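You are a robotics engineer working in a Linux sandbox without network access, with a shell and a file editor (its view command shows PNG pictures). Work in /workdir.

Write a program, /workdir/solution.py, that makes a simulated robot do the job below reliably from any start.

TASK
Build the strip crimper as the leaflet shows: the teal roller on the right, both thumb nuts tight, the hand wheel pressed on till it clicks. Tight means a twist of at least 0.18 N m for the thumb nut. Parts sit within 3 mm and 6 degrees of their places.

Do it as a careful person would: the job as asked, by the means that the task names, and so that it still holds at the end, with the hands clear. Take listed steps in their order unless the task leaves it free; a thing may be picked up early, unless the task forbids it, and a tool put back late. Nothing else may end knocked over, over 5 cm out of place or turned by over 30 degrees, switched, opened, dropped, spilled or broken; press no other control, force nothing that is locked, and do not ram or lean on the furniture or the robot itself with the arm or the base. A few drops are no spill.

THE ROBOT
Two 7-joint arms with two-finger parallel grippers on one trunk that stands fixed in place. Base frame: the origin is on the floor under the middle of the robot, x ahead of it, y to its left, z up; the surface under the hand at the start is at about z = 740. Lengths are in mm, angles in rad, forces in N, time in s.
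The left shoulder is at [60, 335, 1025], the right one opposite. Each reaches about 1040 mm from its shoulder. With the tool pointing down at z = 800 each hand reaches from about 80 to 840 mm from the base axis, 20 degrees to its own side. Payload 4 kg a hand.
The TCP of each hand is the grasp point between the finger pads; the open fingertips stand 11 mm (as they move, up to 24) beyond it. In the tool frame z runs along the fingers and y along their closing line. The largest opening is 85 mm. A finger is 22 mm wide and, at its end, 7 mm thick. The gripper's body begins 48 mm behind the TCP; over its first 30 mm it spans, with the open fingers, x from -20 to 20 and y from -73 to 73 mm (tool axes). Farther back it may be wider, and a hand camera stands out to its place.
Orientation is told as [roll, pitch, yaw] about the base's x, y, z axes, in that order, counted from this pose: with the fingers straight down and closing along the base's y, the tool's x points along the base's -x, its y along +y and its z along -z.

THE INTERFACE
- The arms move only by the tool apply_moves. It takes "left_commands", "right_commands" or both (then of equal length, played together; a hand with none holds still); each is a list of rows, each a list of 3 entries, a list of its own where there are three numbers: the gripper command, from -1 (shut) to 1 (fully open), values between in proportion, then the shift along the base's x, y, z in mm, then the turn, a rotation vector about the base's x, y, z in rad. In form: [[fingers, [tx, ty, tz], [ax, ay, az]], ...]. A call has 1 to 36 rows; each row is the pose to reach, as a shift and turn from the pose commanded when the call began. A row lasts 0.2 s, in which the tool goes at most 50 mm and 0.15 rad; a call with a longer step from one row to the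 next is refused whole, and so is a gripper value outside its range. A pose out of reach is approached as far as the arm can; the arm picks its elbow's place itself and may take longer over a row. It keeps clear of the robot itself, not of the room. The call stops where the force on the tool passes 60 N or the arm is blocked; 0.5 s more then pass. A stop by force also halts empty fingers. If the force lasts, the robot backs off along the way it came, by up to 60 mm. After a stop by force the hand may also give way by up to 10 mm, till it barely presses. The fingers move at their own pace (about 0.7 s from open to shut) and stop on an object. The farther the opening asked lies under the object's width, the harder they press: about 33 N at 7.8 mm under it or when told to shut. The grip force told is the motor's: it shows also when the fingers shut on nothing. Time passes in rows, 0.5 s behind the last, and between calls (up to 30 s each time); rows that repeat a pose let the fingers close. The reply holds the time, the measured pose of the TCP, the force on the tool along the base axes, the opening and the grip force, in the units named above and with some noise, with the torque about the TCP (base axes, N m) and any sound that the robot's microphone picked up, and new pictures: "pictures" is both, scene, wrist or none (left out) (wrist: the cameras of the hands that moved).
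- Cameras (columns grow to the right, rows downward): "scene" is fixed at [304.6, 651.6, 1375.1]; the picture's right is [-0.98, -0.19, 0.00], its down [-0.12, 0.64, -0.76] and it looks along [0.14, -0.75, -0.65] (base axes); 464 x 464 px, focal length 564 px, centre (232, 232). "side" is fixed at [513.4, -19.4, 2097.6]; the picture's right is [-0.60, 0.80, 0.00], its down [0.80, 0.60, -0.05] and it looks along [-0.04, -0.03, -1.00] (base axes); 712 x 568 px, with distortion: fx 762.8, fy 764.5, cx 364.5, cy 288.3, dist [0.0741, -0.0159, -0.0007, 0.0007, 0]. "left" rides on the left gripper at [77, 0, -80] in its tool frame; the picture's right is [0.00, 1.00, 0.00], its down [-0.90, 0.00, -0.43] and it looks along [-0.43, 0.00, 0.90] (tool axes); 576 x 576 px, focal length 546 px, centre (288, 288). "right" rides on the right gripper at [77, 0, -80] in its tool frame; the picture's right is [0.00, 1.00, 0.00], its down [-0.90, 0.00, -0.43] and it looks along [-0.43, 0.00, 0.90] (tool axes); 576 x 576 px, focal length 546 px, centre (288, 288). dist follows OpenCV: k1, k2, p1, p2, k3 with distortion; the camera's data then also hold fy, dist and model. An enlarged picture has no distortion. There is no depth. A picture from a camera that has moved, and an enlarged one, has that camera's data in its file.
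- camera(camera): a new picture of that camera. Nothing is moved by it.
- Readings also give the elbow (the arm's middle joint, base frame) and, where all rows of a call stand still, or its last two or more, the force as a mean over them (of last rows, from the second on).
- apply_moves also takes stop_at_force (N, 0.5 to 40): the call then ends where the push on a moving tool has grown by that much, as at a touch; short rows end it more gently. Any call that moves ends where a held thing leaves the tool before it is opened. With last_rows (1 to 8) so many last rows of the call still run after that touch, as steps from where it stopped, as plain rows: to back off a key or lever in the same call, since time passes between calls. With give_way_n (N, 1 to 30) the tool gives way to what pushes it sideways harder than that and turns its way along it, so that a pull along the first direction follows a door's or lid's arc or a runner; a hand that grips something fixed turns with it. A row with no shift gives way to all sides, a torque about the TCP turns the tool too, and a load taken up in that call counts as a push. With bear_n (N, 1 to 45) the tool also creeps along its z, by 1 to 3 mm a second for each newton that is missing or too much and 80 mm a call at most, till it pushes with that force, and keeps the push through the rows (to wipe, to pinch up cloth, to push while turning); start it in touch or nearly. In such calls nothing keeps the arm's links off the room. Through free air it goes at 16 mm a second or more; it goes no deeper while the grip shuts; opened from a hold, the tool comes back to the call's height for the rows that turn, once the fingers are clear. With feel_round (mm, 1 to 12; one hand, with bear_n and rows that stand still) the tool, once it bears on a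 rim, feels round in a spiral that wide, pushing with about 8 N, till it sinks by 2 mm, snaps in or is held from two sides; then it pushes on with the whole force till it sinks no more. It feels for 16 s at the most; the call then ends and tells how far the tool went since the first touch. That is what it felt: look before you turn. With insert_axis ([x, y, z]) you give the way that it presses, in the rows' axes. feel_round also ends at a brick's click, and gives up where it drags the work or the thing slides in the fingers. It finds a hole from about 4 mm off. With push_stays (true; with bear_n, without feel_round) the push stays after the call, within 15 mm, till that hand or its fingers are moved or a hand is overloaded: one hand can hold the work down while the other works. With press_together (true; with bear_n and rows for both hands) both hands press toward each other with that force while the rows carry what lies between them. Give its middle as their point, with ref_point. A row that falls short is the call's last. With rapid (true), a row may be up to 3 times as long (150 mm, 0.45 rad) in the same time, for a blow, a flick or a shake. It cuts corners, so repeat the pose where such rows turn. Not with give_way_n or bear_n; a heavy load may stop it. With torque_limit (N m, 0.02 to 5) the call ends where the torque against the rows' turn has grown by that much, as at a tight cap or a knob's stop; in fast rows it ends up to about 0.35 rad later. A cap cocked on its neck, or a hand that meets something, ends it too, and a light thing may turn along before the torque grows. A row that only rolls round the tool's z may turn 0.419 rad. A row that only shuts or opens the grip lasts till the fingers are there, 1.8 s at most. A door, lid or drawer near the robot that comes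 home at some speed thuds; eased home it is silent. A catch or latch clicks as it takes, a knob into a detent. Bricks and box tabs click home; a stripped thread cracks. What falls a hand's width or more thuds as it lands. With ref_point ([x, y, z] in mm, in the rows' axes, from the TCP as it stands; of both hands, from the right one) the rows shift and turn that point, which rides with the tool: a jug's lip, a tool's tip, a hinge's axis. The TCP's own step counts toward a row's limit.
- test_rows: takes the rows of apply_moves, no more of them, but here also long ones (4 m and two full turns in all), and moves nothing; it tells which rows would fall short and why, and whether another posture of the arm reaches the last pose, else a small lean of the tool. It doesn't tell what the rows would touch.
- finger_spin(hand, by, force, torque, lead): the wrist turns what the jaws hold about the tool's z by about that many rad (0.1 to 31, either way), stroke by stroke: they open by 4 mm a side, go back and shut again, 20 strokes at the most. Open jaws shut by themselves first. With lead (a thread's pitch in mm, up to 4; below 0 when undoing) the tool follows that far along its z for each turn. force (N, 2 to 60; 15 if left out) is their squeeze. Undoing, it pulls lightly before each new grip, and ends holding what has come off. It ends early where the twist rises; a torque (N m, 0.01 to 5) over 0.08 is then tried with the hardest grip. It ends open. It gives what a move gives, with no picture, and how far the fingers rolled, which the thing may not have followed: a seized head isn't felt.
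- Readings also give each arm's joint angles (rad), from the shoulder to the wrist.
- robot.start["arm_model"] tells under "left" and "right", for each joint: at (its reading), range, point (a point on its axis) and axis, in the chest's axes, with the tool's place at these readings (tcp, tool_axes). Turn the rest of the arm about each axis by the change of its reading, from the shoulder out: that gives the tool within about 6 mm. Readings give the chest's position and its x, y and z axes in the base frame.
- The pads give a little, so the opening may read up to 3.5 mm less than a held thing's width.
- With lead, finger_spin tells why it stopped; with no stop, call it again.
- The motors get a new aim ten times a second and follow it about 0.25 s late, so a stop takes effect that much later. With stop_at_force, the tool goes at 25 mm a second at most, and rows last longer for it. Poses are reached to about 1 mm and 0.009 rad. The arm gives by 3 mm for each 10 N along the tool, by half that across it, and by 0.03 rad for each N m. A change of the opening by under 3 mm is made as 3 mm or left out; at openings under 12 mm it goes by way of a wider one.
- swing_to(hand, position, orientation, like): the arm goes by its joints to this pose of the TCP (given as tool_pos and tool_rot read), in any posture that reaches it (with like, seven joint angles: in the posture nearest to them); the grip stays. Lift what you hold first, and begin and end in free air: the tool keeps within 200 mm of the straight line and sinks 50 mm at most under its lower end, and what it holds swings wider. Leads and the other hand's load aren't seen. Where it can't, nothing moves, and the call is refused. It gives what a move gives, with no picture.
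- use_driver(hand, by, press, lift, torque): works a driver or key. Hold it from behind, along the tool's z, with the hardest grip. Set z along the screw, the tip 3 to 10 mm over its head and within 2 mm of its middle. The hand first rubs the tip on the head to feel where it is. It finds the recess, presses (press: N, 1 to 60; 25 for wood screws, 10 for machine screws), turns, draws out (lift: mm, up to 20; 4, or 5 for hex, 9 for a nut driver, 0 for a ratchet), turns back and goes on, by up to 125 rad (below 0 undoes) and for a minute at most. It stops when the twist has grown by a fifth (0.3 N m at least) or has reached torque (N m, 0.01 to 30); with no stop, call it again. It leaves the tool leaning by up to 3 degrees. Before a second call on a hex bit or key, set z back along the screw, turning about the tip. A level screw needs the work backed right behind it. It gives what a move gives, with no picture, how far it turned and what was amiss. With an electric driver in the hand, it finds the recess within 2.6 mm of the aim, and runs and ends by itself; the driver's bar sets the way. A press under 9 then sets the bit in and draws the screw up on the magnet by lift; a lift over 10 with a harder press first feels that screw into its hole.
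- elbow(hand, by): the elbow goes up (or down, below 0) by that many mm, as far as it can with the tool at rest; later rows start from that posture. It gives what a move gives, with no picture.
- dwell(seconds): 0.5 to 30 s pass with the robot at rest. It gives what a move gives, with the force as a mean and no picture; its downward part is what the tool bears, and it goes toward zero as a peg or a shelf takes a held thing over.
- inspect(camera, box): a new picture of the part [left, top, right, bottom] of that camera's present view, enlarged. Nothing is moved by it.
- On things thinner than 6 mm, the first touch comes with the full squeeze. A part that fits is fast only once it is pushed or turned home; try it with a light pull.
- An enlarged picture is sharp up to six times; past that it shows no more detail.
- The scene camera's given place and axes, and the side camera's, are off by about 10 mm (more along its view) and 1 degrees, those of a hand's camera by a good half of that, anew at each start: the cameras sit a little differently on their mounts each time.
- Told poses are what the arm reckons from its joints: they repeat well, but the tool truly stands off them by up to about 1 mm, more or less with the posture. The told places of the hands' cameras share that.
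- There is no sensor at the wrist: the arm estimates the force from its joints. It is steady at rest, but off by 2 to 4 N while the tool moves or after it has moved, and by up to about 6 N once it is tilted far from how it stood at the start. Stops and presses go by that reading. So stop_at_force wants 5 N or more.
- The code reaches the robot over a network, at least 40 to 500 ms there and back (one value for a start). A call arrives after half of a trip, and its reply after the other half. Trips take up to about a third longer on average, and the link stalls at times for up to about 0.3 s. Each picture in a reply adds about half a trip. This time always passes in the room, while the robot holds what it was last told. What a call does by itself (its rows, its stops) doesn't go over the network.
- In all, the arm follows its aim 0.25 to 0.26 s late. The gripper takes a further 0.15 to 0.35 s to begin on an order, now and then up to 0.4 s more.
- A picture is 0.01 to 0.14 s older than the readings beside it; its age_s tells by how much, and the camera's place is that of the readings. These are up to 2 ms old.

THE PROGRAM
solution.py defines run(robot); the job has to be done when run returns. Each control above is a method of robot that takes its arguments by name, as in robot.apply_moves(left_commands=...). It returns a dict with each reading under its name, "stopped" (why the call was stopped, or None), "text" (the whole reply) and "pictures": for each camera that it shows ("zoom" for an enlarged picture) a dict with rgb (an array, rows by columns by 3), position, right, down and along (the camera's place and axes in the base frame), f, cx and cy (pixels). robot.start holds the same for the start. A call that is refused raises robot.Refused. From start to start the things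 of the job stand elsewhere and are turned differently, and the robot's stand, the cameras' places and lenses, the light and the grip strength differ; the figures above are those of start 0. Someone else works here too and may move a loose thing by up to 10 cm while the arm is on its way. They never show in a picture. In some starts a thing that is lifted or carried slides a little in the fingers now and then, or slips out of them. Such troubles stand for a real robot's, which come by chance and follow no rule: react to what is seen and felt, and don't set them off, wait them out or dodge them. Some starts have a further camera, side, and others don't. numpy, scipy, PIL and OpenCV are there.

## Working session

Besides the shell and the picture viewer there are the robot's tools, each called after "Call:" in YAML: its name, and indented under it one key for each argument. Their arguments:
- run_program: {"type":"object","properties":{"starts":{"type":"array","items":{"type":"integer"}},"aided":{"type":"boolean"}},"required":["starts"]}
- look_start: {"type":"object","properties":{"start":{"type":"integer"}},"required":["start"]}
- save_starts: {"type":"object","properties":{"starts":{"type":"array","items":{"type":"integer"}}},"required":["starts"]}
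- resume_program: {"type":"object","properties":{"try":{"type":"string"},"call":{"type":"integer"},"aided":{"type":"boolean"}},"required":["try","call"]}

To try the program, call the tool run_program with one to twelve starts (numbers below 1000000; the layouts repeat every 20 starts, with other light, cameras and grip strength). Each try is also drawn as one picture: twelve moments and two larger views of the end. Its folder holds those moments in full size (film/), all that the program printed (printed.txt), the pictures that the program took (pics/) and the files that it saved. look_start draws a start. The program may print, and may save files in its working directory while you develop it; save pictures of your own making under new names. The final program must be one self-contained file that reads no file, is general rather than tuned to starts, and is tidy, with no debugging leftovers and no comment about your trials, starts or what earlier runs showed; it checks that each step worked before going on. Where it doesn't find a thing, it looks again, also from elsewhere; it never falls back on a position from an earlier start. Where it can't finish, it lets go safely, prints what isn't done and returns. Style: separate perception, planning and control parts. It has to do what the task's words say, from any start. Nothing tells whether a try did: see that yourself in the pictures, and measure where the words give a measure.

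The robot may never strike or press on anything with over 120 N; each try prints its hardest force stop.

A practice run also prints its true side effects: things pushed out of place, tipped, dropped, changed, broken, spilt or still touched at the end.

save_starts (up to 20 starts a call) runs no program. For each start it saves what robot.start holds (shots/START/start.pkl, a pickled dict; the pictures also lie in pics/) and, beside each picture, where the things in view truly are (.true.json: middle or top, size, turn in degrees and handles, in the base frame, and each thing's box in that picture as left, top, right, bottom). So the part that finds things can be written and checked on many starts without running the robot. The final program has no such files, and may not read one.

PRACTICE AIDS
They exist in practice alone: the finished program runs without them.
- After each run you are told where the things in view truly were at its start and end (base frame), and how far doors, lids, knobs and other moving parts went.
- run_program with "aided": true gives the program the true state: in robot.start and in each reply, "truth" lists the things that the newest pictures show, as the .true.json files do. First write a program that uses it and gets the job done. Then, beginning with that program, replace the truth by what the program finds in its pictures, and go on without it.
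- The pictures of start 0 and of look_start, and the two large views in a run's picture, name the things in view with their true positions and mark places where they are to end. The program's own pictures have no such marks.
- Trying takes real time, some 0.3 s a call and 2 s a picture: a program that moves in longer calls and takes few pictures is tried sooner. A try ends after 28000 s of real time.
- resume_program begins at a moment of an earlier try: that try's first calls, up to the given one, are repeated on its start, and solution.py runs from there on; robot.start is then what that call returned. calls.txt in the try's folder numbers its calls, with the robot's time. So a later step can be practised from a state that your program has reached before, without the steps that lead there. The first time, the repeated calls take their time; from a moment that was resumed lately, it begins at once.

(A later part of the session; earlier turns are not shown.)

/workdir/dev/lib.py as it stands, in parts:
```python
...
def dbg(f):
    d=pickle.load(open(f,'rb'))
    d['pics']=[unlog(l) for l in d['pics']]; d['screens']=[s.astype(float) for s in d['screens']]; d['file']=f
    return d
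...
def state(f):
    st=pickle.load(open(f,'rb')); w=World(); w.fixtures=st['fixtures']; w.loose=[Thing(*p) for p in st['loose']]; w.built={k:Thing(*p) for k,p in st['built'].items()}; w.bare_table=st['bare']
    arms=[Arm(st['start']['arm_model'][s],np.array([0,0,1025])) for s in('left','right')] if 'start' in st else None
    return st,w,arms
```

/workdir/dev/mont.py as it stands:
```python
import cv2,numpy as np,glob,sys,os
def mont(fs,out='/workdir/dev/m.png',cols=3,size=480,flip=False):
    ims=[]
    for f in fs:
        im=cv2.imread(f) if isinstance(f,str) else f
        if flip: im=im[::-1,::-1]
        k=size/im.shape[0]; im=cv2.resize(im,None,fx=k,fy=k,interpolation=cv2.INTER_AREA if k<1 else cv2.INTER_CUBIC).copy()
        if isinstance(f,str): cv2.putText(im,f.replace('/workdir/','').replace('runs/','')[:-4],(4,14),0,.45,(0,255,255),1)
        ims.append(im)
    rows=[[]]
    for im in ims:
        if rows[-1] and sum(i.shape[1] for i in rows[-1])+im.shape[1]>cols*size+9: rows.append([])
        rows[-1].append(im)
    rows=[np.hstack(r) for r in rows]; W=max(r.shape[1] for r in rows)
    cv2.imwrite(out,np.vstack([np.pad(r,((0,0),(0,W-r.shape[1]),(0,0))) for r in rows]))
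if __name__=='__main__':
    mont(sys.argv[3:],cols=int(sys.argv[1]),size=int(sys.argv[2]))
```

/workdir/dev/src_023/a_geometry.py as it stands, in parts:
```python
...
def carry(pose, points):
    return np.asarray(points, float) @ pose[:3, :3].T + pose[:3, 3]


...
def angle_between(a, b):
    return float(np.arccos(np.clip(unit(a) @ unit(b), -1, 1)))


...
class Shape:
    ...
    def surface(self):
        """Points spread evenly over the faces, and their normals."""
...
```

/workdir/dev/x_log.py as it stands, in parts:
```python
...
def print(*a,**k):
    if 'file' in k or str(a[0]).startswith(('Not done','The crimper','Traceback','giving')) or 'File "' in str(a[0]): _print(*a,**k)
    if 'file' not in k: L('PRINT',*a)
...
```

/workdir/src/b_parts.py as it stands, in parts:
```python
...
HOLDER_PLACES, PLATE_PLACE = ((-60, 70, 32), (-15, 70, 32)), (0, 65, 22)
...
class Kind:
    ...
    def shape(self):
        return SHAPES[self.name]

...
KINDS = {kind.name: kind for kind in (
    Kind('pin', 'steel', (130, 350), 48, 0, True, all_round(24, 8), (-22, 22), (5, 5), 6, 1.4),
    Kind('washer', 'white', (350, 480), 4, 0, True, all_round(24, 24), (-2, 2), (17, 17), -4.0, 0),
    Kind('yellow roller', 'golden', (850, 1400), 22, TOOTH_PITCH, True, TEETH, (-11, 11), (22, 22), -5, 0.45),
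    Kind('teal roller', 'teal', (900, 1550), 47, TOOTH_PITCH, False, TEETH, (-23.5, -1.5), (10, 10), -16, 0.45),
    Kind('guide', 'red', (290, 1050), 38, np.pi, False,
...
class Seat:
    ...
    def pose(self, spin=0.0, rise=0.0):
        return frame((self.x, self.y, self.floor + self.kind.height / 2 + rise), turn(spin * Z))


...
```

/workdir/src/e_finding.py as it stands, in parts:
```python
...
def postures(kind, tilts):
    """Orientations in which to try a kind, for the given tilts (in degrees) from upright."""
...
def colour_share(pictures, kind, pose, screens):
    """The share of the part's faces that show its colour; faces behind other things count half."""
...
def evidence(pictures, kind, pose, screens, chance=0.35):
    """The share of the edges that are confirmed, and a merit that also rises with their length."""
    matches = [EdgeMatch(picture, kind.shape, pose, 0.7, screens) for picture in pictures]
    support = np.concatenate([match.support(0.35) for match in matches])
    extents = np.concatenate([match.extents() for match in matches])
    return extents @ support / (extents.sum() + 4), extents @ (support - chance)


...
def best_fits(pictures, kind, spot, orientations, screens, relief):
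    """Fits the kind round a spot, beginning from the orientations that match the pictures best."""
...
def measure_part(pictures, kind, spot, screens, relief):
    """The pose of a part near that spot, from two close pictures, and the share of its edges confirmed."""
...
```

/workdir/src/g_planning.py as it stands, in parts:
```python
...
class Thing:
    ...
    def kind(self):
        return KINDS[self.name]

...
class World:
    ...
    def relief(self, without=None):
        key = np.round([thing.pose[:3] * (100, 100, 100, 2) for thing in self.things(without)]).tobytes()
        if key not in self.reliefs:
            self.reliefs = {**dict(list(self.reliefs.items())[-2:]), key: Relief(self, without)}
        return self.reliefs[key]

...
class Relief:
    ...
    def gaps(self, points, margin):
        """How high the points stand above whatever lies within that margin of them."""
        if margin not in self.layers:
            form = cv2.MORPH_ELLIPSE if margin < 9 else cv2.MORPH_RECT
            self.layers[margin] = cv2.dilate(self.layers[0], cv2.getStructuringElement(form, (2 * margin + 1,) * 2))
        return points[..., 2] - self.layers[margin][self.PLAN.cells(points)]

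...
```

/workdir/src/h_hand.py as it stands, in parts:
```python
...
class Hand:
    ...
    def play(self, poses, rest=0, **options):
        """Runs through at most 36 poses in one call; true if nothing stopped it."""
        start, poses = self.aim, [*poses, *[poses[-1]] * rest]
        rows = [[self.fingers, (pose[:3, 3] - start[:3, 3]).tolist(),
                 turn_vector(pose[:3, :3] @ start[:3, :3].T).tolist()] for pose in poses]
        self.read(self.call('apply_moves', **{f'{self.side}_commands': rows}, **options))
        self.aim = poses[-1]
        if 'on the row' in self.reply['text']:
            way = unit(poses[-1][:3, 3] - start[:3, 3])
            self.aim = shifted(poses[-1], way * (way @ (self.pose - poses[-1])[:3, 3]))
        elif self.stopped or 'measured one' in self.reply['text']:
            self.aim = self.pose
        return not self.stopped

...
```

```bash
cd /workdir; f(){ grep -B$3 -m1 -- "$2" runs/$1/log.txt | sed -e 's/stopped in row \([0-9]*\) ([a-z]* hand): the force on the tool changed[^|]*|/F@\1 |/' -e 's/apply_moves //' -e "s/{'stop_at_force': \([0-9]*\)}/saf\1/" -e 's/  */ /g' | grep -v "flat\|fixtures\|SURVEY\|elbow" | cut -c1-${4:-170}; echo; }; f 024_start34 "plate is not on its seat" 13; f 024_start38 "plate is not on its seat" 13; f 024_start40 "pin is not on its seat" 22; f 024_start42 "pin is no longer" 6; f 024_start42 "not screwed" 12 330
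```

```text
[809 1418s] d132 held plate 0.80 [-34.1 0. 21.8] d [-0.1 0. 0.1 -0. -0. -0. ] ERR [ 2. -0.2 -0.7] truetilt 0 
[809 1418s] target (array([571., -22., 795.]), np.float64(0.1))
[811 1422s] d133 held plate 0.82 [-34.3 0. 21.8] d [-0.2 0. 0. 0. -0.1 -0. ] ERR [ 2.2 -0.2 -0.9] truetilt 0 
[812 1422s] d134 base 0.70 [571.8 -23. 763.4] d [ 0.4 -1.3 0.2 -0.1 0. 0. ]
[813 1425s] feel True off home [ 0.3 0.3 30.9 0.1 0.1 -0.2]
[815 1426s] d135 held plate 0.85 [-34.3 0. 21.8] d [-0. -0. -0.1 -0. -0.3 0. ] ERR [ 2. -0.8 -0.2] truetilt 0 
[816 1426s] d136 base 0.70 [571.6 -23. 763.2] d [-0.2 0. -0.3 -0. 0. -0. ]
[818 1436s] saf6 | F@31 | [] F [-0.5, 1.9, -0.8] T [-0.44, -0.15, 0.09] P [564.7, 10.9, 816.5] w 32.0
[818 1436s] feel False off home [ 0.5 0.2 2. -0.3 -0.1 0.4]
[822 1441s] d137 built plate 0.87 d [ 0.2 0.2 3. -2.6 -0.1 0.3] ERR [ 1.9 -0.7 -0.4] truetilt 3
[829 1449s] d138 base 0.67 [571.4 -22.5 763.5] d [-0.2 0.5 0.3 0.1 0. -0.2]
[829 1449s] d139 built plate 0.86 d [ 0.3 0.4 2.9 -2.4 0.6 0.5] ERR [ 1.8 -0.1 -0.1] truetilt 3
[833 1454s] d140 part plate 0.89 [571.7 -22.1 796.2] tilt 2.6 ERR [ 1.7 -0.1 0.2] truetilt 3
[833 1454s] PRINT top plate: the top plate is not on its seat

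[717 1181s] d122 held plate 0.79 [-33.8 -0.1 22.1] d [-0.3 -0.1 0.3 0. 0.1 -0.1] ERR [ 0.1 1.2 -0.3] truetilt 0 
[717 1181s] target (array([456., -13., 795.]), np.float64(0.1))
[719 1185s] d123 held plate 0.81 [-34. -0.1 22.2] d [-0.2 -0. 0. 0. -0.3 0. ] ERR [-0.2 1.8 0. ] truetilt 0 
[720 1185s] d124 base 0.72 [455.4 -13. 763.5] d [-0.1 -0.1 -0.3 -0.1 -0. -0.1]
[721 1187s] feel True off home [ 0.1 -0.5 31.9 -0.2 0.1 -0.2]
[723 1188s] d125 held plate 0.82 [-34.1 -0.1 22.1] d [-0.1 -0. -0. 0. -0.2 -0. ] ERR [-0.3 1.8 -0.2] truetilt 0 
[724 1188s] d126 base 0.73 [455.4 -12.8 763.6] d [-0. 0.2 0.1 -0. -0. 0. ]
[726 1197s] saf6 | F@30 | [] F [1.0, 0.7, 0.8] T [-0.09, 0.09, 0.02] P [446.2, 18.5, 816.7] w 32.0
[726 1197s] feel False off home [ 0.6 -0.1 1.4 -0.4 -0.3 0.1]
[730 1202s] d127 built plate 0.87 d [ 0.5 0.1 2.8 -2.5 -0.1 0.1] ERR [-0.2 1.4 -0. ] truetilt 3
[736 1208s] d128 base 0.66 [455.3 -12.7 763.4] d [-0.1 0. -0.2 0.1 -0.1 0. ]
[736 1208s] d129 built plate 0.83 d [ 0.6 0.5 3.4 -2.7 0.9 -0. ] ERR [-0.2 1.7 0.3] truetilt 3
[740 1212s] d130 part plate 0.72 [455.8 -11.9 797.8] tilt 3.3 ERR [-0.2 2.1 1.8] truetilt 3
[740 1212s] PRINT top plate: the top plate is not on its seat

[253 456s] d028 base 0.87 [445.3 5. 763.2] d [-0. -0. 0. -0. 0. 0.]
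[255 465s] saf6 | F@22 | [] F [-0.3, 0.1, 3.0] T [0.15, -0.12, -0.01] P [449.1, 21.5, 803.6] w 8.0
[255 465s] feel False off home [-0.1 0.2 0.5 -0. 0.1 -0.1]
[259 471s] d029 built pin 0.79 d [-0. -0.1 1. -0. -0. -0.1] ERR [-0.2 0.8 0.2] truetilt 0
[259 471s] ===== right axle pin rss 378
[259 471s] pick left pin [515. 246. 772.] cost 1.2 open 21 yaw,tilt (-2.77, array([ 0.05, -0.14, 0. ]))
[263 483s] d030 confirm pin 0.52 [ 0.4 0.2 0. -0.1 -0. -2.8] ERR [3.1 2.2 0. ] truetilt 0
[265 486s] d031 confirm pin 0.58 [-0.2 -0.1 0. -0. 0. -1.6] ERR [2.9 2.1 0.1] truetilt 0
[267 493s] take True 8.0 8
[269 496s] d032 held pin 0.54 [-7.2 0. 35.1] d [-6.6 0. 4.5 -0.1 -7. -0.1] ERR [-3.3 -0.2 -5.2] truetilt 0 SLID
[269 496s] target (array([442., -12., 774.]), np.float64(0.1))
[273 502s] d033 held pin 0.58 [-7.8 -0.1 36. ] d [-0.6 -0.1 0.9 -0. 0.5 -0. ] ERR [-3.3 2.5 -5.8] truetilt 2 
[274 502s] d034 base 0.84 [445.4 4.8 763.4] d [ 0. -0.2 0.2 0. -0. -0. ]
[275 507s] feel True off home [ 0.3 -0.5 21.8 0.2 0.1 -0.1]
[277 509s] d035 held pin 0.59 [-11.8 -0. 43.3] d [-4. 0.1 7.3 0.3 8.3 -0. ] ERR [ -4.7 5.3 -14.3] truetilt 2 SLID
[278 509s] d036 base 0.82 [445.4 4.9 763.2] d [ 0. 0.1 -0.2 0. 0. 0. ]
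[280 517s] saf6 | F@20 | [] F [1.4, -0.2, 2.8] T [0.09, 0.32, 0.03] P [452.2, -21.1, 818.2] w 8.0
[280 517s] feel False off home [ 0.2 0.4 3.2 -0.1 -0.2 -0.1]
[284 523s] d037 built pin 0.04 d [-0. -0. 4.3 -0.2 0.1 -0. ] ERR [-29.1 14.9 8.5] truetilt 90
[290 529s] d038 base 0.72 [445.5 4.8 763.2] d [ 0.1 -0.1 -0. -0.1 -0.1 0. ]
[290 529s] d039 built pin 0.09 d [-0.1 0.1 6.9 -0.9 0.6 0.1] ERR [ -7. -33.1 6.1] truetilt 0
[294 535s] d040 part pin 0.55 [465.9 -21.4 767.3] tilt 90.0 ERR [-5.1 5.6 -0.7] truetilt 90
[294 535s] PRINT right axle pin: the right axle pin is not on its seat

[260 432s] feel False off home [ 0.1 0. -0.2 0.2 -0.4 -0. ]
[264 438s] d030 built pin 0.86 d [ 0.2 0.1 0.3 -0.1 0.1 -0.3] ERR [ 0.4 0.8 -0.1] truetilt 0
[264 438s] ===== right axle pin rss 376
[264 438s] pick right pin [515. 187. 772.] cost 1.4 open 21 yaw,tilt (-2.74, array([ 0.12, -0.27, 0. ]))
[274 462s] d031 confirm pin 0.46 [ 2.6 -2.3 0. -0. 0. 0. ] ERR [9.9 0.4 0.5] truetilt 0
[276 466s] d032 confirm pin 0.27 [ 0.1 0.2 -0. -0. 0. -0.2] ERR [10. 0.5 0.5] truetilt 0
[276 466s] PRINT right axle pin: the pin is no longer where it was

[861 1712s] saf6 | F@5 | [] F [1.0, 1.3, -2.4] T [-0.17, 0.18, -0.02] P [455.8, -184.4, 834.8] w 0.0
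[862 1714s] finger_spin {'hand': 'right', 'by': np.float64(25.132741228718345), 'force': 15, 'torque': 0.21, 'lead': 1.0} | the jaws are shut, and hold nothing | ['fingers rolled: 0.0', 'strokes: 0'] F [1.1, 1.3, -2.7] T [-0.15, 0.17, -0.02] P [455.9, -184.4, 834.8] w 0.0
[863 1716s] saf6 | F@4 | [] F [1.2, 1.6, -2.1] T [-0.22, 0.2, 0.02] P [455.9, -184.4, 834.8] w 0.0
[864 1718s] finger_spin {'hand': 'right', 'by': np.float64(25.132741228718345), 'force': 15, 'torque': 0.21, 'lead': 1.0} | the jaws are shut, and hold nothing | ['fingers rolled: 0.0', 'strokes: 0'] F [1.2, 1.5, -2.3] T [-0.22, 0.17, 0.02] P [455.9, -184.4, 834.8] w 0.0
[865 1719s] saf6 | F@5 | [] F [1.4, 0.8, -1.2] T [-0.08, 0.26, 0.01] P [455.8, -184.4, 834.8] w 0.0
[866 1721s] finger_spin {'hand': 'right', 'by': np.float64(25.132741228718345), 'force': 15, 'torque': 0.21, 'lead': 1.0} | the jaws are shut, and hold nothing | ['fingers rolled: 0.0', 'strokes: 0'] F [1.4, 0.5, -1.6] T [-0.04, 0.24, 0.02] P [455.9, -184.4, 834.8] w 0.0
[867 1723s] saf6 | F@4 | [] F [1.6, 1.0, -0.8] T [-0.16, 0.29, 0.01] P [455.8, -184.4, 834.8] w 0.0
[868 1725s] finger_spin {'hand': 'right', 'by': np.float64(25.132741228718345), 'force': 15, 'torque': 0.21, 'lead': 1.0} | the jaws are shut, and hold nothing | ['fingers rolled: 0.0', 'strokes: 0'] F [1.7, 0.9, -1.1] T [-0.15, 0.27, 0.01] P [455.8, -184.4, 834.8] w 0.0
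[869 1726s] saf6 | F@4 | [] F [1.4, 1.6, -0.6] T [-0.22, 0.25, 0.09] P [455.8, -184.5, 834.8] w 0.0
[870 1728s] finger_spin {'hand': 'right', 'by': np.float64(25.132741228718345), 'force': 15, 'torque': 0.21, 'lead': 1.0} | the jaws are shut, and hold nothing | ['fingers rolled: 0.0', 'strokes: 0'] F [1.5, 1.6, -0.8] T [-0.22, 0.25, 0.07] P [455.8, -184.5, 834.8] w 0.0
[871 1730s] saf6 | F@5 | [] F [1.3, 0.8, -1.0] T [-0.09, 0.23, 0.06] P [455.8, -184.5, 834.8] w 0.0
[875 1735s] d155 built nut 0.83 d [-0. -0.1 4.3 -0.1 0.1 0.4] ERR [ 1.3 -2.4 -1.4] truetilt 0
[875 1735s] PRINT right thumb nut: the right thumb nut is not screwed tight
```

```bash
cd /workdir; grep "part pin\|sightings pin" runs/024_start40/log.txt runs/024_start42/log.txt | cut -c1-220; grep -B12 -m1 "hold nothing" runs/024_start42/log.txt | sed -e 's/  */ /g' | cut -c1-330;  grep -A3 -m1 "hold nothing" runs/024_start42/log.txt | cut -c1-100 | tail -1
```

```text
runs/024_start40/log.txt:[171 298s] sightings pin [(0.83, 507, 245), (0.81, 511, 288), (0.79, 430, -51), (0.67, 454, 62), (0.37, 611, -614), (0.34, 251, 258)]
runs/024_start40/log.txt:[177 308s] d016 part pin 0.72 [514.8 290.1 771.3] tilt 0.4 ERR [-0.2  1.1 -0.7] truetilt 0
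runs/024_start40/log.txt:[181 313s] d017 part pin 0.71 [511.  244.8 772.2] tilt 0.3 ERR [-1.   0.8  0.2] truetilt 0
runs/024_start40/log.txt:[227 395s] sightings pin [(0.82, 506, 243), (0.82, 431, -50), (0.66, 455, 62), (0.26, 252, -180), (0.14, 473, 1), (0.12, 663, -242)]
runs/024_start40/log.txt:[233 407s] d021 part pin 0.56 [514.6 246.1 772. ] tilt 8.5 ERR [2.6 2.1 0. ] truetilt 0
runs/024_start40/log.txt:[294 535s] d040 part pin 0.55 [465.9 -21.4 767.3] tilt 90.0 ERR [-5.1  5.6 -0.7] truetilt 90
runs/024_start42/log.txt:[177 282s] sightings pin [(0.86, 504, 181), (0.8, 413, -73), (0.7, 499, 138), (0.63, 454, -180), (0.13, 254, 126), (0.11, 255, -210)]
runs/024_start42/log.txt:[183 292s] d016 part pin 0.79 [508.2 183.5 772.6] tilt 0.3 ERR [ 0.2 -0.5  0.6] truetilt 0
runs/024_start42/log.txt:[187 296s] d017 part pin 0.68 [503.9 138.9 772.2] tilt 0.2 ERR [-0.1 -0.1  0.2] truetilt 0
runs/024_start42/log.txt:[232 366s] sightings pin [(0.87, 413, -73), (0.77, 503, 183), (0.63, 453, -179), (0.13, 252, 223), (0.13, 250, 112), (0.12, 517, -333)]
runs/024_start42/log.txt:[236 375s] d021 part pin 0.32 [413.9 -51.6 766.4] tilt 48.3 ERR [ -90.1 -190.6   -5.6] truetilt 0
runs/024_start42/log.txt:[241 385s] d022 part pin 0.49 [515.3 186.7 772.5] tilt 17.0 ERR [7.3 2.7 0.5] truetilt 0
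runs/024_start42/log.txt:[311 507s] sightings pin [(0.83, 502, 183), (0.69, 454, -181), (0.53, 412, -72), (0.25, 233, -252), (0.25, 446, -84), (0.21, 252, 266)]
runs/024_start42/log.txt:[315 515s] d034 part pin 0.50 [515.5 187.3 772.2] tilt 17.0 ERR [7.5 3.3 0.2] truetilt 0
[841 1623s] target (array([ 456., -181., 809.]), np.float64(0.3))
[844 1627s] d149 held nut 0.63 [-0.2 0.3 22. ] d [-0. 0.1 0. 0. 0. -0. ] ERR [ 1. -2.2 -1.3] truetilt 1 
[845 1627s] d150 base 0.69 [ 435.6 -128.1 762. ] d [ 0.7 -0.9 -0.9 -0.1 0.1 -0.3]
[846 1629s] feel True off home [ 0.3 0.3 19.7 0.2 -0.1 0.1]
[848 1630s] d151 held nut 0.68 [-0.2 0.3 22.1] d [-0. 0. 0. -0. -0. -0.] ERR [ 0.8 -1.7 -1.4] truetilt 1 
[849 1630s] d152 base 0.72 [ 435.6 -128.1 762. ] d [ 0. 0. -0. -0.1 0.1 0. ]
[851 1636s] apply_moves {'stop_at_force': 6} | stopped in row 13 (right hand): the force on the tool changed by as mu | [] F [1.5, 0.1, -0.9] T [0.0, 0.2, 0.2] P [455.8, -182.6, 829.2] w 25.9
[851 1636s] feel False off home [-0.3 -0. 6.5 -0.1 -0.1 -0.1]
[855 1641s] d153 built nut 0.75 d [-0.1 -0.1 7.1 0.2 -0.3 0.3] ERR [ 1.5 -2.1 -0.2] truetilt 0
[857 1642s] d154 base 0.75 [ 435.4 -128.4 761.6] d [-0.2 -0.3 -0.4 0. 0.1 -0.1]
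[860 1711s] finger_spin {'hand': 'right', 'by': np.float64(25.132741228718345), 'force': 15, 'torque': 0.21, 'lead': 1.0} | the grip shut on nothing | ['fingers rolled: 13.09', 'strokes: 5'] F [1.6, 1.7, -2.8] T [-0.26, 0.27, -0.03] P [456.0, -184.4, 834.8] w 0.0
[861 1712s] apply_moves {'stop_at_force': 6} | stopped in row 5 (right hand): the force on the tool changed by as muc | [] F [1.0, 1.3, -2.4] T [-0.17, 0.18, -0.02] P [455.8, -184.4, 834.8] w 0.0
[862 1714s] finger_spin {'hand': 'right', 'by': np.float64(25.132741228718345), 'force': 15, 'torque': 0.21, 'lead': 1.0} | the jaws are shut, and hold nothing | ['fingers rolled: 0.0', 'strokes: 0'] F [1.1, 1.3, -2.7] T [-0.15, 0.17, -0.02] P [455.9, -184.4, 834.8] w 0.0
[865 1719s]     apply_moves {'stop_at_force': 6} | stopped in row 5 (right hand): the force on the t
```

```bash
cd /workdir; python dev/mont.py 2 330 runs/024_start40/d021*.jpg runs/024_start42/d022*.jpg runs/024_start42/d034*.jpg; grep -h "finger_spin" runs/02[234]*/log.txt | sed -e 's/.*finger_spin//' -e "s/'hand': '[a-z]*', //" -e "s/'force': 15, //" -e 's/np.float64//' | awk -F'|' '{print $2}' | cut -c1-60 | sort | uniq -c
```

```text
     59   
      1  the grip shut on nothing 
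      5  the jaws are shut, and hold nothing 
     48  the twist at the wrist rose to the torque asked for 
```

View /workdir/dev/m.png

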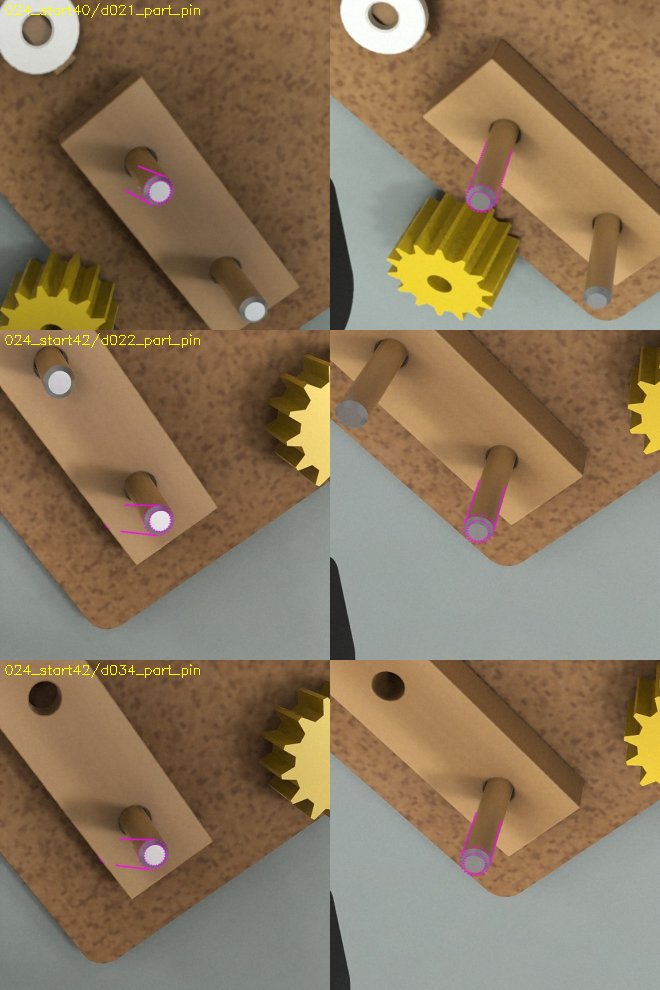

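```bash
cd /workdir/dev; cat > t48.py <<'E'
from lib import *
for run,dn,sn in (('40','d021','s020'),('42','d022','s020'),('42','d034','s033'),('40','d017','s003'),('42','d016','s003')):
    d=dbg(glob.glob('/workdir/runs/024_start%s/%s*.pkl'%(run,dn))[0]); st,w,_=state(sorted(glob.glob('/workdir/runs/024_start%s/state_*.pkl'%run),key=lambda f:int(f.split('_')[-1][:-4]))[1])
    w.loose=[p for p in w.loose if np.linalg.norm(p.place-d['start'])>20]; rel=w.relief(); k=KINDS['pin']; pics=d['pics']
    print(run,dn,d['start'],d['pose'][:3,3])
    _sup=supported
    import lib
    def sup(kind,pose,relief):
        pts=carry(pose,kind.shape.surface[0]); r=_sup(kind,pose,relief)
        print('   ',pose[:3,3].round(1),'tilt %.0f'%np.degrees(angle_between(pose[:3,2],Z)),r,np.percentile(relief.gaps(pts,0),35).round(1),np.round(evidence(pics,k,pose,d['screens']),2),'%.2f'%colour_share(pics,k,pose,d['screens'])); return r
    lib.supported=sup
    best_fits(pics,k,d['start'],postures(k,(0,180)),d['screens'],rel)
    lib.supported=_sup
    hp=min(carry(w.fixtures['roller board'],HOLDER_PLACES),key=lambda s:np.linalg.norm(s-d['start']))
    print('  from holder',hp,measure_part(pics,k,hp,d['screens'],rel)[0],' chosen',np.round(evidence(pics,k,d['pose'],d['screens']),2),colour_share(pics,k,d['pose'],d['screens']))
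E
python t48.py
```

```text
40 d021 [506.03  243.261 786.   ] [514.634 246.076 772.044]
  from holder [511.03  245.422 771.032] 0.6705407190531804  chosen [ 0.52 17.84] 0.2698757843312007
42 d022 [503.251 182.855 786.   ] [515.269 186.707 772.473]
  from holder [508.514 183.433 771.395] 0.8275224823210207  chosen [ 0.47 11.96] 0.2742322697691901
42 d034 [502.273 183.374 786.   ] [515.496 187.314 772.236]
  from holder [508.514 183.433 771.395] 0.8083292104781321  chosen [ 0.49 14.28] 0.2726974850509315
40 d017 [511.03  245.422 771.032] [510.953 244.833 772.245]
    [510.9 244.8 772.2] tilt 0 True 3.0 [ 0.68 33.35] 0.25
  from holder [511.03  245.422 771.032] 0.6760104528596075  chosen [ 0.68 33.44] 0.2466464390314664
42 d016 [508.514 183.433 771.395] [508.2   183.475 772.64 ]
    [508.2 183.5 772.6] tilt 0 True 3.1 [ 0.77 44.3 ] 0.21
  from holder [508.514 183.433 771.395] 0.7705573920374352  chosen [ 0.77 44.97] 0.2097512919596627
```

```bash
cd /workdir; wc -l src/*.py; ls dev runs | head -120
```

```text
   185 src/a_geometry.py
   231 src/b_parts.py
   230 src/c_fitting.py
   169 src/d_survey.py
   277 src/e_finding.py
   102 src/f_arm.py
   379 src/g_planning.py
   209 src/h_hand.py
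   209 src/i_rig.py
   113 src/j_handling.py
   226 src/k_job.py
  2330 total
dev:
base.py
build.py
cal.pkl
e1.py
e2.py
e3.py
e4.py
e5.py
e6.py
e7.py
ed.py
fingers.py
fitbase.py
fitbase2.py
fitdims.py
fitfing.py
fix0.pkl
iksim.py
layout.pkl
lg.sh
lib.py
m.png
m2.png
mkcal.py
mont.py
o1.txt
o2.txt
r33.pkl
r39.pkl
src_016
src_022
src_023
src_old
sub.py
t1.py
t10.py
t11.py
t12.py
t13.py
t14.py
t2.py
t20.py
t21.py
t22.py
t23.py
t24.py
t25.py
t3.py
t30.py
t31.py
t32.py
t33.py
t34.py
t35.py
t36.py
t37.py
t38.py
t39.py
t4.py
t40.py
t41.py
t42.py
t43.py
t44.py
t45.py
t46.py
t47.py
t48.py
t5.py
t6.py
t7.py
t8.py
t9.py
truths.py
v1.py
v2.py
x_data.py
x_drop.py
x_log.py
x_probe.py
x_r.py
x_survey.py
x_wheel.py

runs:
002_start0
003_start0
004_start0
005_start0
006_start0
007_start0
008_start0
008_start6
009_start0
009_start1
009_start10
009_start13
009_start15
009_start18
009_start19
009_start2
009_start3
009_start4
009_start5
009_start7
010_start1
010_start2
011_start0
011_start3
011_start4
011_start6
011_start7
011_start8
012_start3
013_start3
014_start3
015_start20
015_start21
015_start22
```

```bash
cd /workdir; cat src/a_geometry.py src/b_parts.py
```

```text
"""Builds the strip crimper with a two-armed robot.

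Parts are found by colour in the hand cameras' pictures and measured by fitting
edge models to enlarged views. Lengths are in mm, angles in rad, forces in N.
"""
from collections import defaultdict
from contextlib import contextmanager, suppress
from dataclasses import dataclass
from functools import cache, cached_property
from itertools import product

import cv2
import numpy as np
from scipy.spatial.transform import Rotation

# =============================================================================
# Geometry
# =============================================================================

X, Y, Z = np.eye(3)


def unit(v):
    v = np.asarray(v, float)
    return v / (np.linalg.norm(v, axis=-1, keepdims=True) + 1e-12)


def turn(vector):
    return Rotation.from_rotvec(vector).as_matrix()


def turn_vector(matrix):
    return Rotation.from_matrix(matrix).as_rotvec()


def frame(place=(0, 0, 0), axes=np.eye(3)):
    pose = np.eye(4)
    pose[:3, :3], pose[:3, 3] = axes, place
    return pose


def inverse(pose):
    return frame(-pose[:3, :3].T @ pose[:3, 3], pose[:3, :3].T)


def mean_pose(poses):
    poses = np.array(poses)
    return frame(poses[:, :3, 3].mean(0), Rotation.from_matrix(poses[:, :3, :3]).mean().as_matrix())


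def carry(pose, points):
    return np.asarray(points, float) @ pose[:3, :3].T + pose[:3, 3]


def shifted(pose, by):
    return frame(pose[:3, 3] + by, pose[:3, :3])


def turned(pose, vector, about=None):
    about = pose[:3, 3] if about is None else about
    rotation = turn(vector)
    return frame(about + rotation @ (pose[:3, 3] - about), rotation @ pose[:3, :3])


def angle_between(a, b):
    return float(np.arccos(np.clip(unit(a) @ unit(b), -1, 1)))


def turn_onto(a, b):
    """The shortest turn that takes direction a to direction b."""
    axis = np.cross(a, b)
    if np.linalg.norm(axis) < 1e-9:
        axis = np.cross(a, X if abs(unit(a)[0]) < 0.9 else Y)
    return unit(axis) * angle_between(a, b)


def heading(direction):
    return float(np.arctan2(direction[1], direction[0]))


def wrap(angle, period=2 * np.pi):
    return (angle + period / 2) % period - period / 2


class Shape:
    """A rigid model: sample points on its edges, and triangles that hide things."""

    def __init__(self):
        self.points, self.tangents = np.zeros((0, 3)), np.zeros((0, 3))
        self.normals, self.sharp = np.zeros((0, 2, 3)), np.zeros(0, bool)
        self.triangles = np.zeros((0, 3, 3))

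    def add_edges(self, starts, ends, normals, sharp, spacing):
        counts = np.maximum(1, np.round(np.linalg.norm(ends - starts, axis=1) / spacing)).astype(int)
        index = np.repeat(np.arange(len(counts)), counts)
        share = np.concatenate([(np.arange(n) + 0.5) / n for n in counts])[:, None]
        self.points = np.vstack([self.points, starts[index] + share * (ends - starts)[index]])
        self.tangents = np.vstack([self.tangents, unit(ends - starts)[index]])
        self.normals = np.vstack([self.normals, normals[index]])
        self.sharp = np.concatenate([self.sharp, sharp[index]])

    def loft(self, rings, spacing=1.5, crease=0.45):
        """Adds a solid through anticlockwise rings, given from the bottom outward and up."""
        rings = np.asarray(rings, float)
        a, d = rings[:-1], rings[1:]
        b, c = np.roll(a, -1, 1), np.roll(d, -1, 1)
        faces = unit(np.cross(c - a, d - b))
        triangles = np.concatenate([np.stack([a, b, c], 2), np.stack([a, c, d], 2)]).reshape(-1, 3, 3)
        area = np.linalg.norm(np.cross(*(triangles[:, 1:] - triangles[:, :1]).transpose(1, 0, 2)), axis=1)
        self.triangles = np.vstack([self.triangles, triangles[area > 1e-6]])
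        for starts, ends, one, other in ((a, b, np.roll(faces, 1, 0), faces), (a, d, np.roll(faces, 1, 1), faces)):
            starts, ends, one, other = (v.reshape(-1, 3) for v in (starts, ends, one, other))
            bend = (one * other).sum(1)
            real = (np.linalg.norm(ends - starts, axis=1) > 1e-6) & (bend < 0.9999)
            self.add_edges(starts[real], ends[real], np.stack([one, other], 1)[real],
                           bend[real] < np.cos(crease), spacing)
        return self

    def lathe(self, profile, centre=(0, 0), sides=36, **options):
        """Adds a turned solid from (radius, z) pairs; a radius may be an outline."""
        circle = round_outline(np.ones(sides))
        rings = []
        for radius, z in profile:
            outline = radius * circle if np.isscalar(radius) else radius
            rings.append(np.c_[outline + centre, np.full(len(outline), z)])
        return self.loft(rings, **options)

    def box(self, size, bottom, top, centre=(0, 0), **options):
        outline = rectangle(*size)
        return self.lathe([(0 * outline, bottom), (outline, bottom), (outline, top), (0 * outline, top)],
                          centre, **options)

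    def mark(self, outline, z, facing=1, spacing=1.0):
        """Adds the rim of an opening in a level face."""
        starts = np.c_[outline, np.full(len(outline), z)]
        self.add_edges(starts, np.roll(starts, -1, 0), np.tile(facing * Z, (len(starts), 2, 1)),
                       np.ones(len(starts), bool), spacing)
        return self

    @cached_property
    def surface(self):
        """Points spread evenly over the faces, and their normals."""
        count, (a, b, c) = 300, self.triangles.transpose(1, 0, 2)
        normals = np.cross(b - a, c - a)
        total = np.cumsum(np.linalg.norm(normals, axis=1))
        index = np.searchsorted(total, (np.arange(count) + 0.5) * total[-1] / count)
        shares = np.random.default_rng(0).dirichlet((1, 1, 1), count)
        return (self.triangles[index] * shares[..., None]).sum(1), unit(normals[index])

    def visible_edges(self, pose, eye, screens=()):
        """Indices of the edge points seen from eye; screens are triangles in the base frame."""
        local_eye = carry(inverse(pose), eye)
        front = np.einsum('nkj,nj->nk', self.normals, local_eye - self.points) > 0
        drawn = np.flatnonzero((self.sharp & front.any(1)) | (front[:, 0] != front[:, 1]))
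        lifted = self.points[drawn] + 0.08 * unit(self.normals[drawn].sum(1))
        seen = ~hidden(lifted, local_eye, self.triangles)
        for triangles in screens:
            seen &= ~hidden(carry(pose, lifted), eye, triangles)
        return drawn[seen]


def round_outline(radii, angles=None):
    angles = np.arange(len(radii)) * 2 * np.pi / len(radii) if angles is None else angles
    return np.c_[radii * np.cos(angles), radii * np.sin(angles)]


def circle(radius, centre=(0, 0), sides=32):
    return round_outline(np.full(sides, float(radius))) + centre


def rectangle(length, width, centre=(0, 0)):
    return np.array([[1, -1], [1, 1], [-1, 1], [-1, -1]]) * (length / 2, width / 2) + centre


def hidden(points, eye, triangles):
    """Which points lie behind any of the triangles as seen from eye."""
    if not len(triangles) or not len(points):
        return np.zeros(len(points), bool)
    a, b, c = (triangles - eye).transpose(1, 0, 2)
    volume = (np.cross(a, b) * c).sum(1)
    facing = volume < -1e-9
    rays = (points - eye).astype(np.float32)
    shares = [rays @ (np.cross(p, q)[facing] / volume[facing, None]).T.astype(np.float32)
              for p, q in ((a, b), (b, c), (c, a))]
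    return ((shares[0] >= 0) & (shares[1] >= 0) & (shares[2] >= 0) & (sum(shares) > 1.0005)).any(1)
# =============================================================================
# Models of the gripper and of the things on the table
# =============================================================================

TABLE = 740.0
OPENINGS = (0, 12.2, 25.2, 42.3, 64.4, 85)
FINGER_COMMANDS = (-1, -0.7, -0.4, 0, 0.5, 1)
PAD_WIDTH, PAD_LENGTH, PAD_THICKNESS = 22.0, 37.5, 6.6
CAMERA_MOUNT = frame((77, 0, -80), np.array([Y, unit([-0.9029, 0, -0.4298]), unit([-0.4298, 0, 0.9029])]).T)
DOWN = np.diag([-1.0, 1.0, -1.0])

BASE_HEIGHT, AXLE_X, STUD_X, STUD_TOP, POCKET_Y = 24.0, 17.3, 58.0, 45.0, 36.0
PIN_TOP, NECK_TOP, POCKET_DEPTH = 33.0, 51.0, 15.0
TOOTH_PITCH = 2 * np.pi / 14
LEAFLET_WIDTH, LEAFLET_RUN, LEAFLET_RISE = 420.0, 145.0, 263.0
HOLDER_PLACES, PLATE_PLACE = ((-60, 70, 32), (-15, 70, 32)), (0, 65, 22)


def fingertip(opening):
    """How far the fingertips stand beyond the TCP."""
    return np.sqrt(57.15 ** 2 - ((opening - 11.3) / 2) ** 2) - 32.25


def pad_outline(tip):
    corner, arc = 4.85, np.linspace(0, np.pi / 2, 5)
    side = np.vstack([[PAD_WIDTH / 2, tip - PAD_LENGTH],
                      np.c_[PAD_WIDTH / 2 - corner * (1 - np.cos(arc)), tip - corner * (1 - np.sin(arc))]])
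    return np.vstack([side, side[::-1] * (-1, 1)])


def finger_pads(opening):
    tip = fingertip(opening)
    outline = pad_outline(tip)
    middle = 0 * outline + (0, tip - 10)
    inner, rubber, outer = opening / 2 + np.array([0, 1.5, PAD_THICKNESS])
    shape = Shape()
    for low, high in ((inner, rubber), (rubber, outer), (-rubber, -inner), (-outer, -rubber)):
        shape.loft([np.insert(ring, 1, y, axis=1)
                    for ring, y in ((middle, high), (outline, high), (outline, low), (middle, low))])
    return shape


def finger_screen(opening):
    """Triangles, in the tool frame, round all of the fingers that the camera sees."""
    tip, shape = fingertip(opening), Shape()
    for side in (-1, 1):
        for bottom, top, thickness in ((-PAD_LENGTH, 0.3, PAD_THICKNESS + 0.5), (-PAD_LENGTH, -8, 14), (-70, -30, 30)):
            shape.box((PAD_WIDTH + 0.6, thickness), tip + bottom, tip + top,
                      (0, side * (opening + thickness - 0.5) / 2), spacing=100)
    return shape.triangles


def box_surface(low, high, spacing):
    grid = np.stack(np.meshgrid(*(np.linspace(a, b, int((b - a) / spacing) + 2) for a, b in zip(low, high))), -1)
    return grid[((grid == low) | (grid == high)).any(-1)]


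@cache
def gripper_points(opening, grip_width):
    """Points on the fingers, and on the rest of the hand, as they close from an opening to a width."""
    tip, inner, half = fingertip(grip_width), opening / 2, PAD_WIDTH / 2
    ends = np.vstack([pad_outline(tip), [(x, tip) for x in (-3, 0, 3)]])
    swept = [np.insert(ends, 1, y, axis=1) for y in np.linspace(grip_width / 2, inner + PAD_THICKNESS, 6)]
    fingers = np.vstack([*swept, box_surface((-half, inner, tip - 36), (half, inner + 13.5, tip - 10), 4)])
    links = box_surface((-19, inner - 4, -48), (19, inner + 30, tip - 36), 10)
    body = [box_surface(low, high, 12) for low, high in (
        ((-20, -73, -78), (20, 73, -44)), ((-45, -52, -190), (45, 52, -78)), ((-66, -32, -150), (-35, 32, -90)),
        ((40, -22, -120), (106, 22, -66)), ((40, -49, -190), (91, 49, -135)), ((-46, -46, -350), (46, 46, -190)))]
    return np.vstack([fingers, fingers * (1, -1, 1)]), np.vstack([links, links * (1, -1, 1), *body])


def roller_shape(bottom, necked):
    angles = TOOTH_PITCH * np.arange(14)[:, None] + [-0.133, -0.036, 0.036, 0.133]
    teeth, top = round_outline(np.tile([14.65, 18.5, 18.5, 14.65], 14), angles.ravel()), bottom + 22
    shape = Shape().lathe([(0 * teeth, bottom), (teeth, bottom), (teeth, top), (0 * teeth, top)])
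    shape.mark(circle(4.3), bottom, -1)
    if necked:
        return shape.lathe([(0, top), (8, top), (8, top + 23.5), (6.5, top + 25), (0, top + 25)])
    return shape.mark(circle(4.3), top)


def guide_shape():
    shape = Shape().box((23.5, 11.6), -18.7, 2.1)
    return shape.box((10.5, 11.6), 2.1, 18.7, (6.5, 0)).box((10.5, 11.6), 2.1, 18.7, (-6.5, 0))


def plate_shape():
    shape = Shape().box((144.3, 32.3), -2.5, 2.5)
    for x, radius in ((-STUD_X, 3.3), (-AXLE_X, 4.3), (AXLE_X, 8.35), (STUD_X, 3.3)):
        shape.mark(circle(radius, (x, 0)), 2.5).mark(circle(radius, (x, 0)), -2.5, -1)
    return shape


def wheel_shape():
    rim = round_outline(19.5 + 0.8 * np.cos(9 * np.arange(54) * 2 * np.pi / 54))
    return Shape().lathe([(0 * rim, -11), (12 * unit(rim), -11), (12 * unit(rim), -3), (rim, -3), (rim, 9),
                          (0.872 * rim, 11), (0 * rim, 11)], crease=0.7).mark(circle(8.2), -11, -1)


def base_shape():
    """The crimper's base; its origin is the middle of the top, and x runs to the right."""
    shape = Shape().box((156, 106), -18, 0, spacing=3).box((160, 110), -BASE_HEIGHT, -18, spacing=6)
    stud = [(0, 0), (3, 0), (3, STUD_TOP - 1), (2, STUD_TOP), (0, STUD_TOP)]
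    for side in (-1, 1):
        shape.mark(circle(4.3, (side * AXLE_X, 0)), 0).mark(rectangle(24.6, 12.6, (0, side * POCKET_Y)), 0)
        shape.lathe(stud, (side * STUD_X, 0), 16, spacing=3)
    return shape


def leaflet_shape():
    """The origin is the middle of the leaflet's lower edge, and y runs away from the robot."""
    side = np.array([[0, 0], [LEAFLET_RUN, LEAFLET_RISE], [LEAFLET_RUN + 3, LEAFLET_RISE - 2], [3, 0]])
    middle, half = 0 * side + side.mean(0), LEAFLET_WIDTH / 2
    return Shape().loft([np.insert(ring, 0, x, axis=1) for ring, x in
                         ((middle, half), (side, half), (side, -half), (middle, -half))], spacing=6)


def board_shape(fixtures):
    shape = Shape().box((200, 220), 0, 8, spacing=5)
    for size, top, centre in fixtures:
        shape.box(size, 8, top, centre, spacing=3)
    return shape


def tube_shape(radius, half_height, bore, outer_chamfer, inner_chamfer):
    upper = [(radius, half_height - outer_chamfer), (radius - outer_chamfer, half_height),
             (bore + inner_chamfer, half_height), (bore, half_height - inner_chamfer)]
    lower = [(r, -z) for r, z in upper[::-1]]
    return Shape().lathe([*lower, *upper, lower[0]])


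SHAPES = {
    'base': base_shape(),
    'leaflet': leaflet_shape(),
    'board': board_shape([]),
    'roller board': board_shape([((85, 30), 22, (-37.5, 70)), ((58, 10), 16, (53, 70))]),
    'frame board': board_shape([((9, 54), 20, (-38, 65)), ((9, 54), 20, (38, 65))]),
    'pin': Shape().lathe([(0, -24), (2.9, -24), (4, -22.5), (4, 22.5), (2.9, 24), (0, 24)], sides=24),
    'washer': tube_shape(12, 2, 4.4, 0.4, 0.5),
    'yellow roller': roller_shape(-11, False),
    'teal roller': roller_shape(-23.5, True),
    'guide': guide_shape(),
    'spacer': tube_shape(8, 13.5, 3.4, 0.4, 0.8),
    'plate': plate_shape(),
    'nut': Shape().lathe([(3.3, -6.5), (7, -6.5), (7, -2.5), (13.1, -2.5), (13.1, 6.5), (3.3, 6.5), (3.3, -6.5)]),
    'wheel': wheel_shape()}


def all_round(count, width, breadth=0.0, phase=0.0, cost=0.0):
    return tuple((phase + 2 * np.pi * n / count, width, breadth, cost) for n in range(count))


@dataclass(frozen=True)
class Kind:
    """A kind of part. Its origin is its middle, and z points up once it is built in."""
    name: str
    colour: str
    areas: tuple      # least and greatest size of its patch in a picture
    height: float
    period: float     # the turn after which it looks the same; 0 if round
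    reversible: bool
    sides: tuple      # each pair that the pads may hold: the tool's yaw, their distance, their breadth, a cost
    band: tuple       # the stretch of z that these sides cover
    ends: tuple       # the length and breadth of the end faces
    tip: float        # the z down to which the fingertips should reach
    lean: float       # how far the tool may lean from the part's axis when building it in

    @property
    def shape(self):
        return SHAPES[self.name]

    @property
    def radius(self):
        """The radius of the ball round it."""
        return np.linalg.norm(self.shape.points, axis=1).max()

    @property
    def looks(self):
        """Patches that it may show as: least and greatest area, radius, height over the ground and over its middle."""
        whole = (*self.areas, self.radius, abs(self.shape.points).max(0).min() + 3, 0)
        on_end = {'pin': (25, 70, 4, 48, 24), 'washer': (60, 140, 11.5, 21, 9), 'plate': (650, 1800, 73, 28, 12)}
        return [whole, on_end[self.name]] if self.name in on_end else [whole]


TEETH = all_round(14, 36.3) + all_round(14, 37, phase=TOOTH_PITCH / 2, cost=1.5)
KINDS = {kind.name: kind for kind in (
    Kind('pin', 'steel', (130, 350), 48, 0, True, all_round(24, 8), (-22, 22), (5, 5), 6, 1.4),
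    Kind('washer', 'white', (350, 480), 4, 0, True, all_round(24, 24), (-2, 2), (17, 17), -4.0, 0),
    Kind('yellow roller', 'golden', (850, 1400), 22, TOOTH_PITCH, True, TEETH, (-11, 11), (22, 22), -5, 0.45),
    Kind('teal roller', 'teal', (900, 1550), 47, TOOTH_PITCH, False, TEETH, (-23.5, -1.5), (10, 10), -16, 0.45),
    Kind('guide', 'red', (290, 1050), 38, np.pi, False,
         all_round(2, 24, 11, np.pi / 2) + all_round(2, 12, 23, cost=1.0), (-18, 18), (23, 11), 1, 0.45),
    Kind('spacer', 'black', (200, 480), 27, 0, True, all_round(24, 16), (-13, 13), (11, 11), -3, 0.45),
    Kind('plate', 'blue', (3200, 4700), 5, 2 * np.pi, True, all_round(2, 32.3, 144), (-2.5, 2.5), (144, 32), -3.8, 0),
    Kind('nut', 'golden', (300, 600), 13, 0, False, all_round(24, 26), (-2.5, 6.5), (10, 10), -2, 0),
    Kind('wheel', 'orange', (750, 1350), 22, 2 * np.pi / 9, False,
         all_round(18, 39.4, phase=np.pi / 18), (-3, 9), (17, 17), -3, 0))}


@dataclass(frozen=True)
class Seat:
    """A part's place in the crimper, in the frame of the base."""
    label: str
    kind: Kind
    x: float
    y: float
    floor: float      # the height of the part's underside when it is home
    mouth: float      # the height at which it first meets the crimper
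    slack: float = 0  # how far above its place it may be let go
    catch: float = 0  # how far above its place it rests until it is screwed or pressed on
    push: float = 6   # the force with which it is put on

    def pose(self, spin=0.0, rise=0.0):
        return frame((self.x, self.y, self.floor + self.kind.height / 2 + rise), turn(spin * Z))


STEPS = (
    Seat('left axle pin', KINDS['pin'], -AXLE_X, 0, PIN_TOP - 48, 0, slack=2),
    Seat('right axle pin', KINDS['pin'], AXLE_X, 0, PIN_TOP - 48, 0, slack=2),
    Seat('left washer', KINDS['washer'], -AXLE_X, 0, 0, PIN_TOP, slack=3),
    Seat('right washer', KINDS['washer'], AXLE_X, 0, 0, PIN_TOP, slack=3),
    Seat('yellow roller', KINDS['yellow roller'], -AXLE_X, 0, 4, PIN_TOP, slack=3),
    Seat('teal roller', KINDS['teal roller'], AXLE_X, 0, 4, PIN_TOP, slack=3),
    Seat('far strip guide', KINDS['guide'], 0, POCKET_Y, -POCKET_DEPTH, 0),
    Seat('near strip guide', KINDS['guide'], 0, -POCKET_Y, -POCKET_DEPTH, 0),
    Seat('left spacer', KINDS['spacer'], -STUD_X, 0, 0, STUD_TOP, slack=3),
    Seat('right spacer', KINDS['spacer'], STUD_X, 0, 0, STUD_TOP, slack=3),
    Seat('top plate', KINDS['plate'], 0, 0, 27, NECK_TOP, slack=2),
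    Seat('left thumb nut', KINDS['nut'], -STUD_X, 0, 32, STUD_TOP, slack=1, catch=6.5),
    Seat('right thumb nut', KINDS['nut'], STUD_X, 0, 32, STUD_TOP, slack=1, catch=6.5),
    Seat('hand wheel', KINDS['wheel'], AXLE_X, 0, 41, NECK_TOP, slack=2, catch=1.5, push=22))
```

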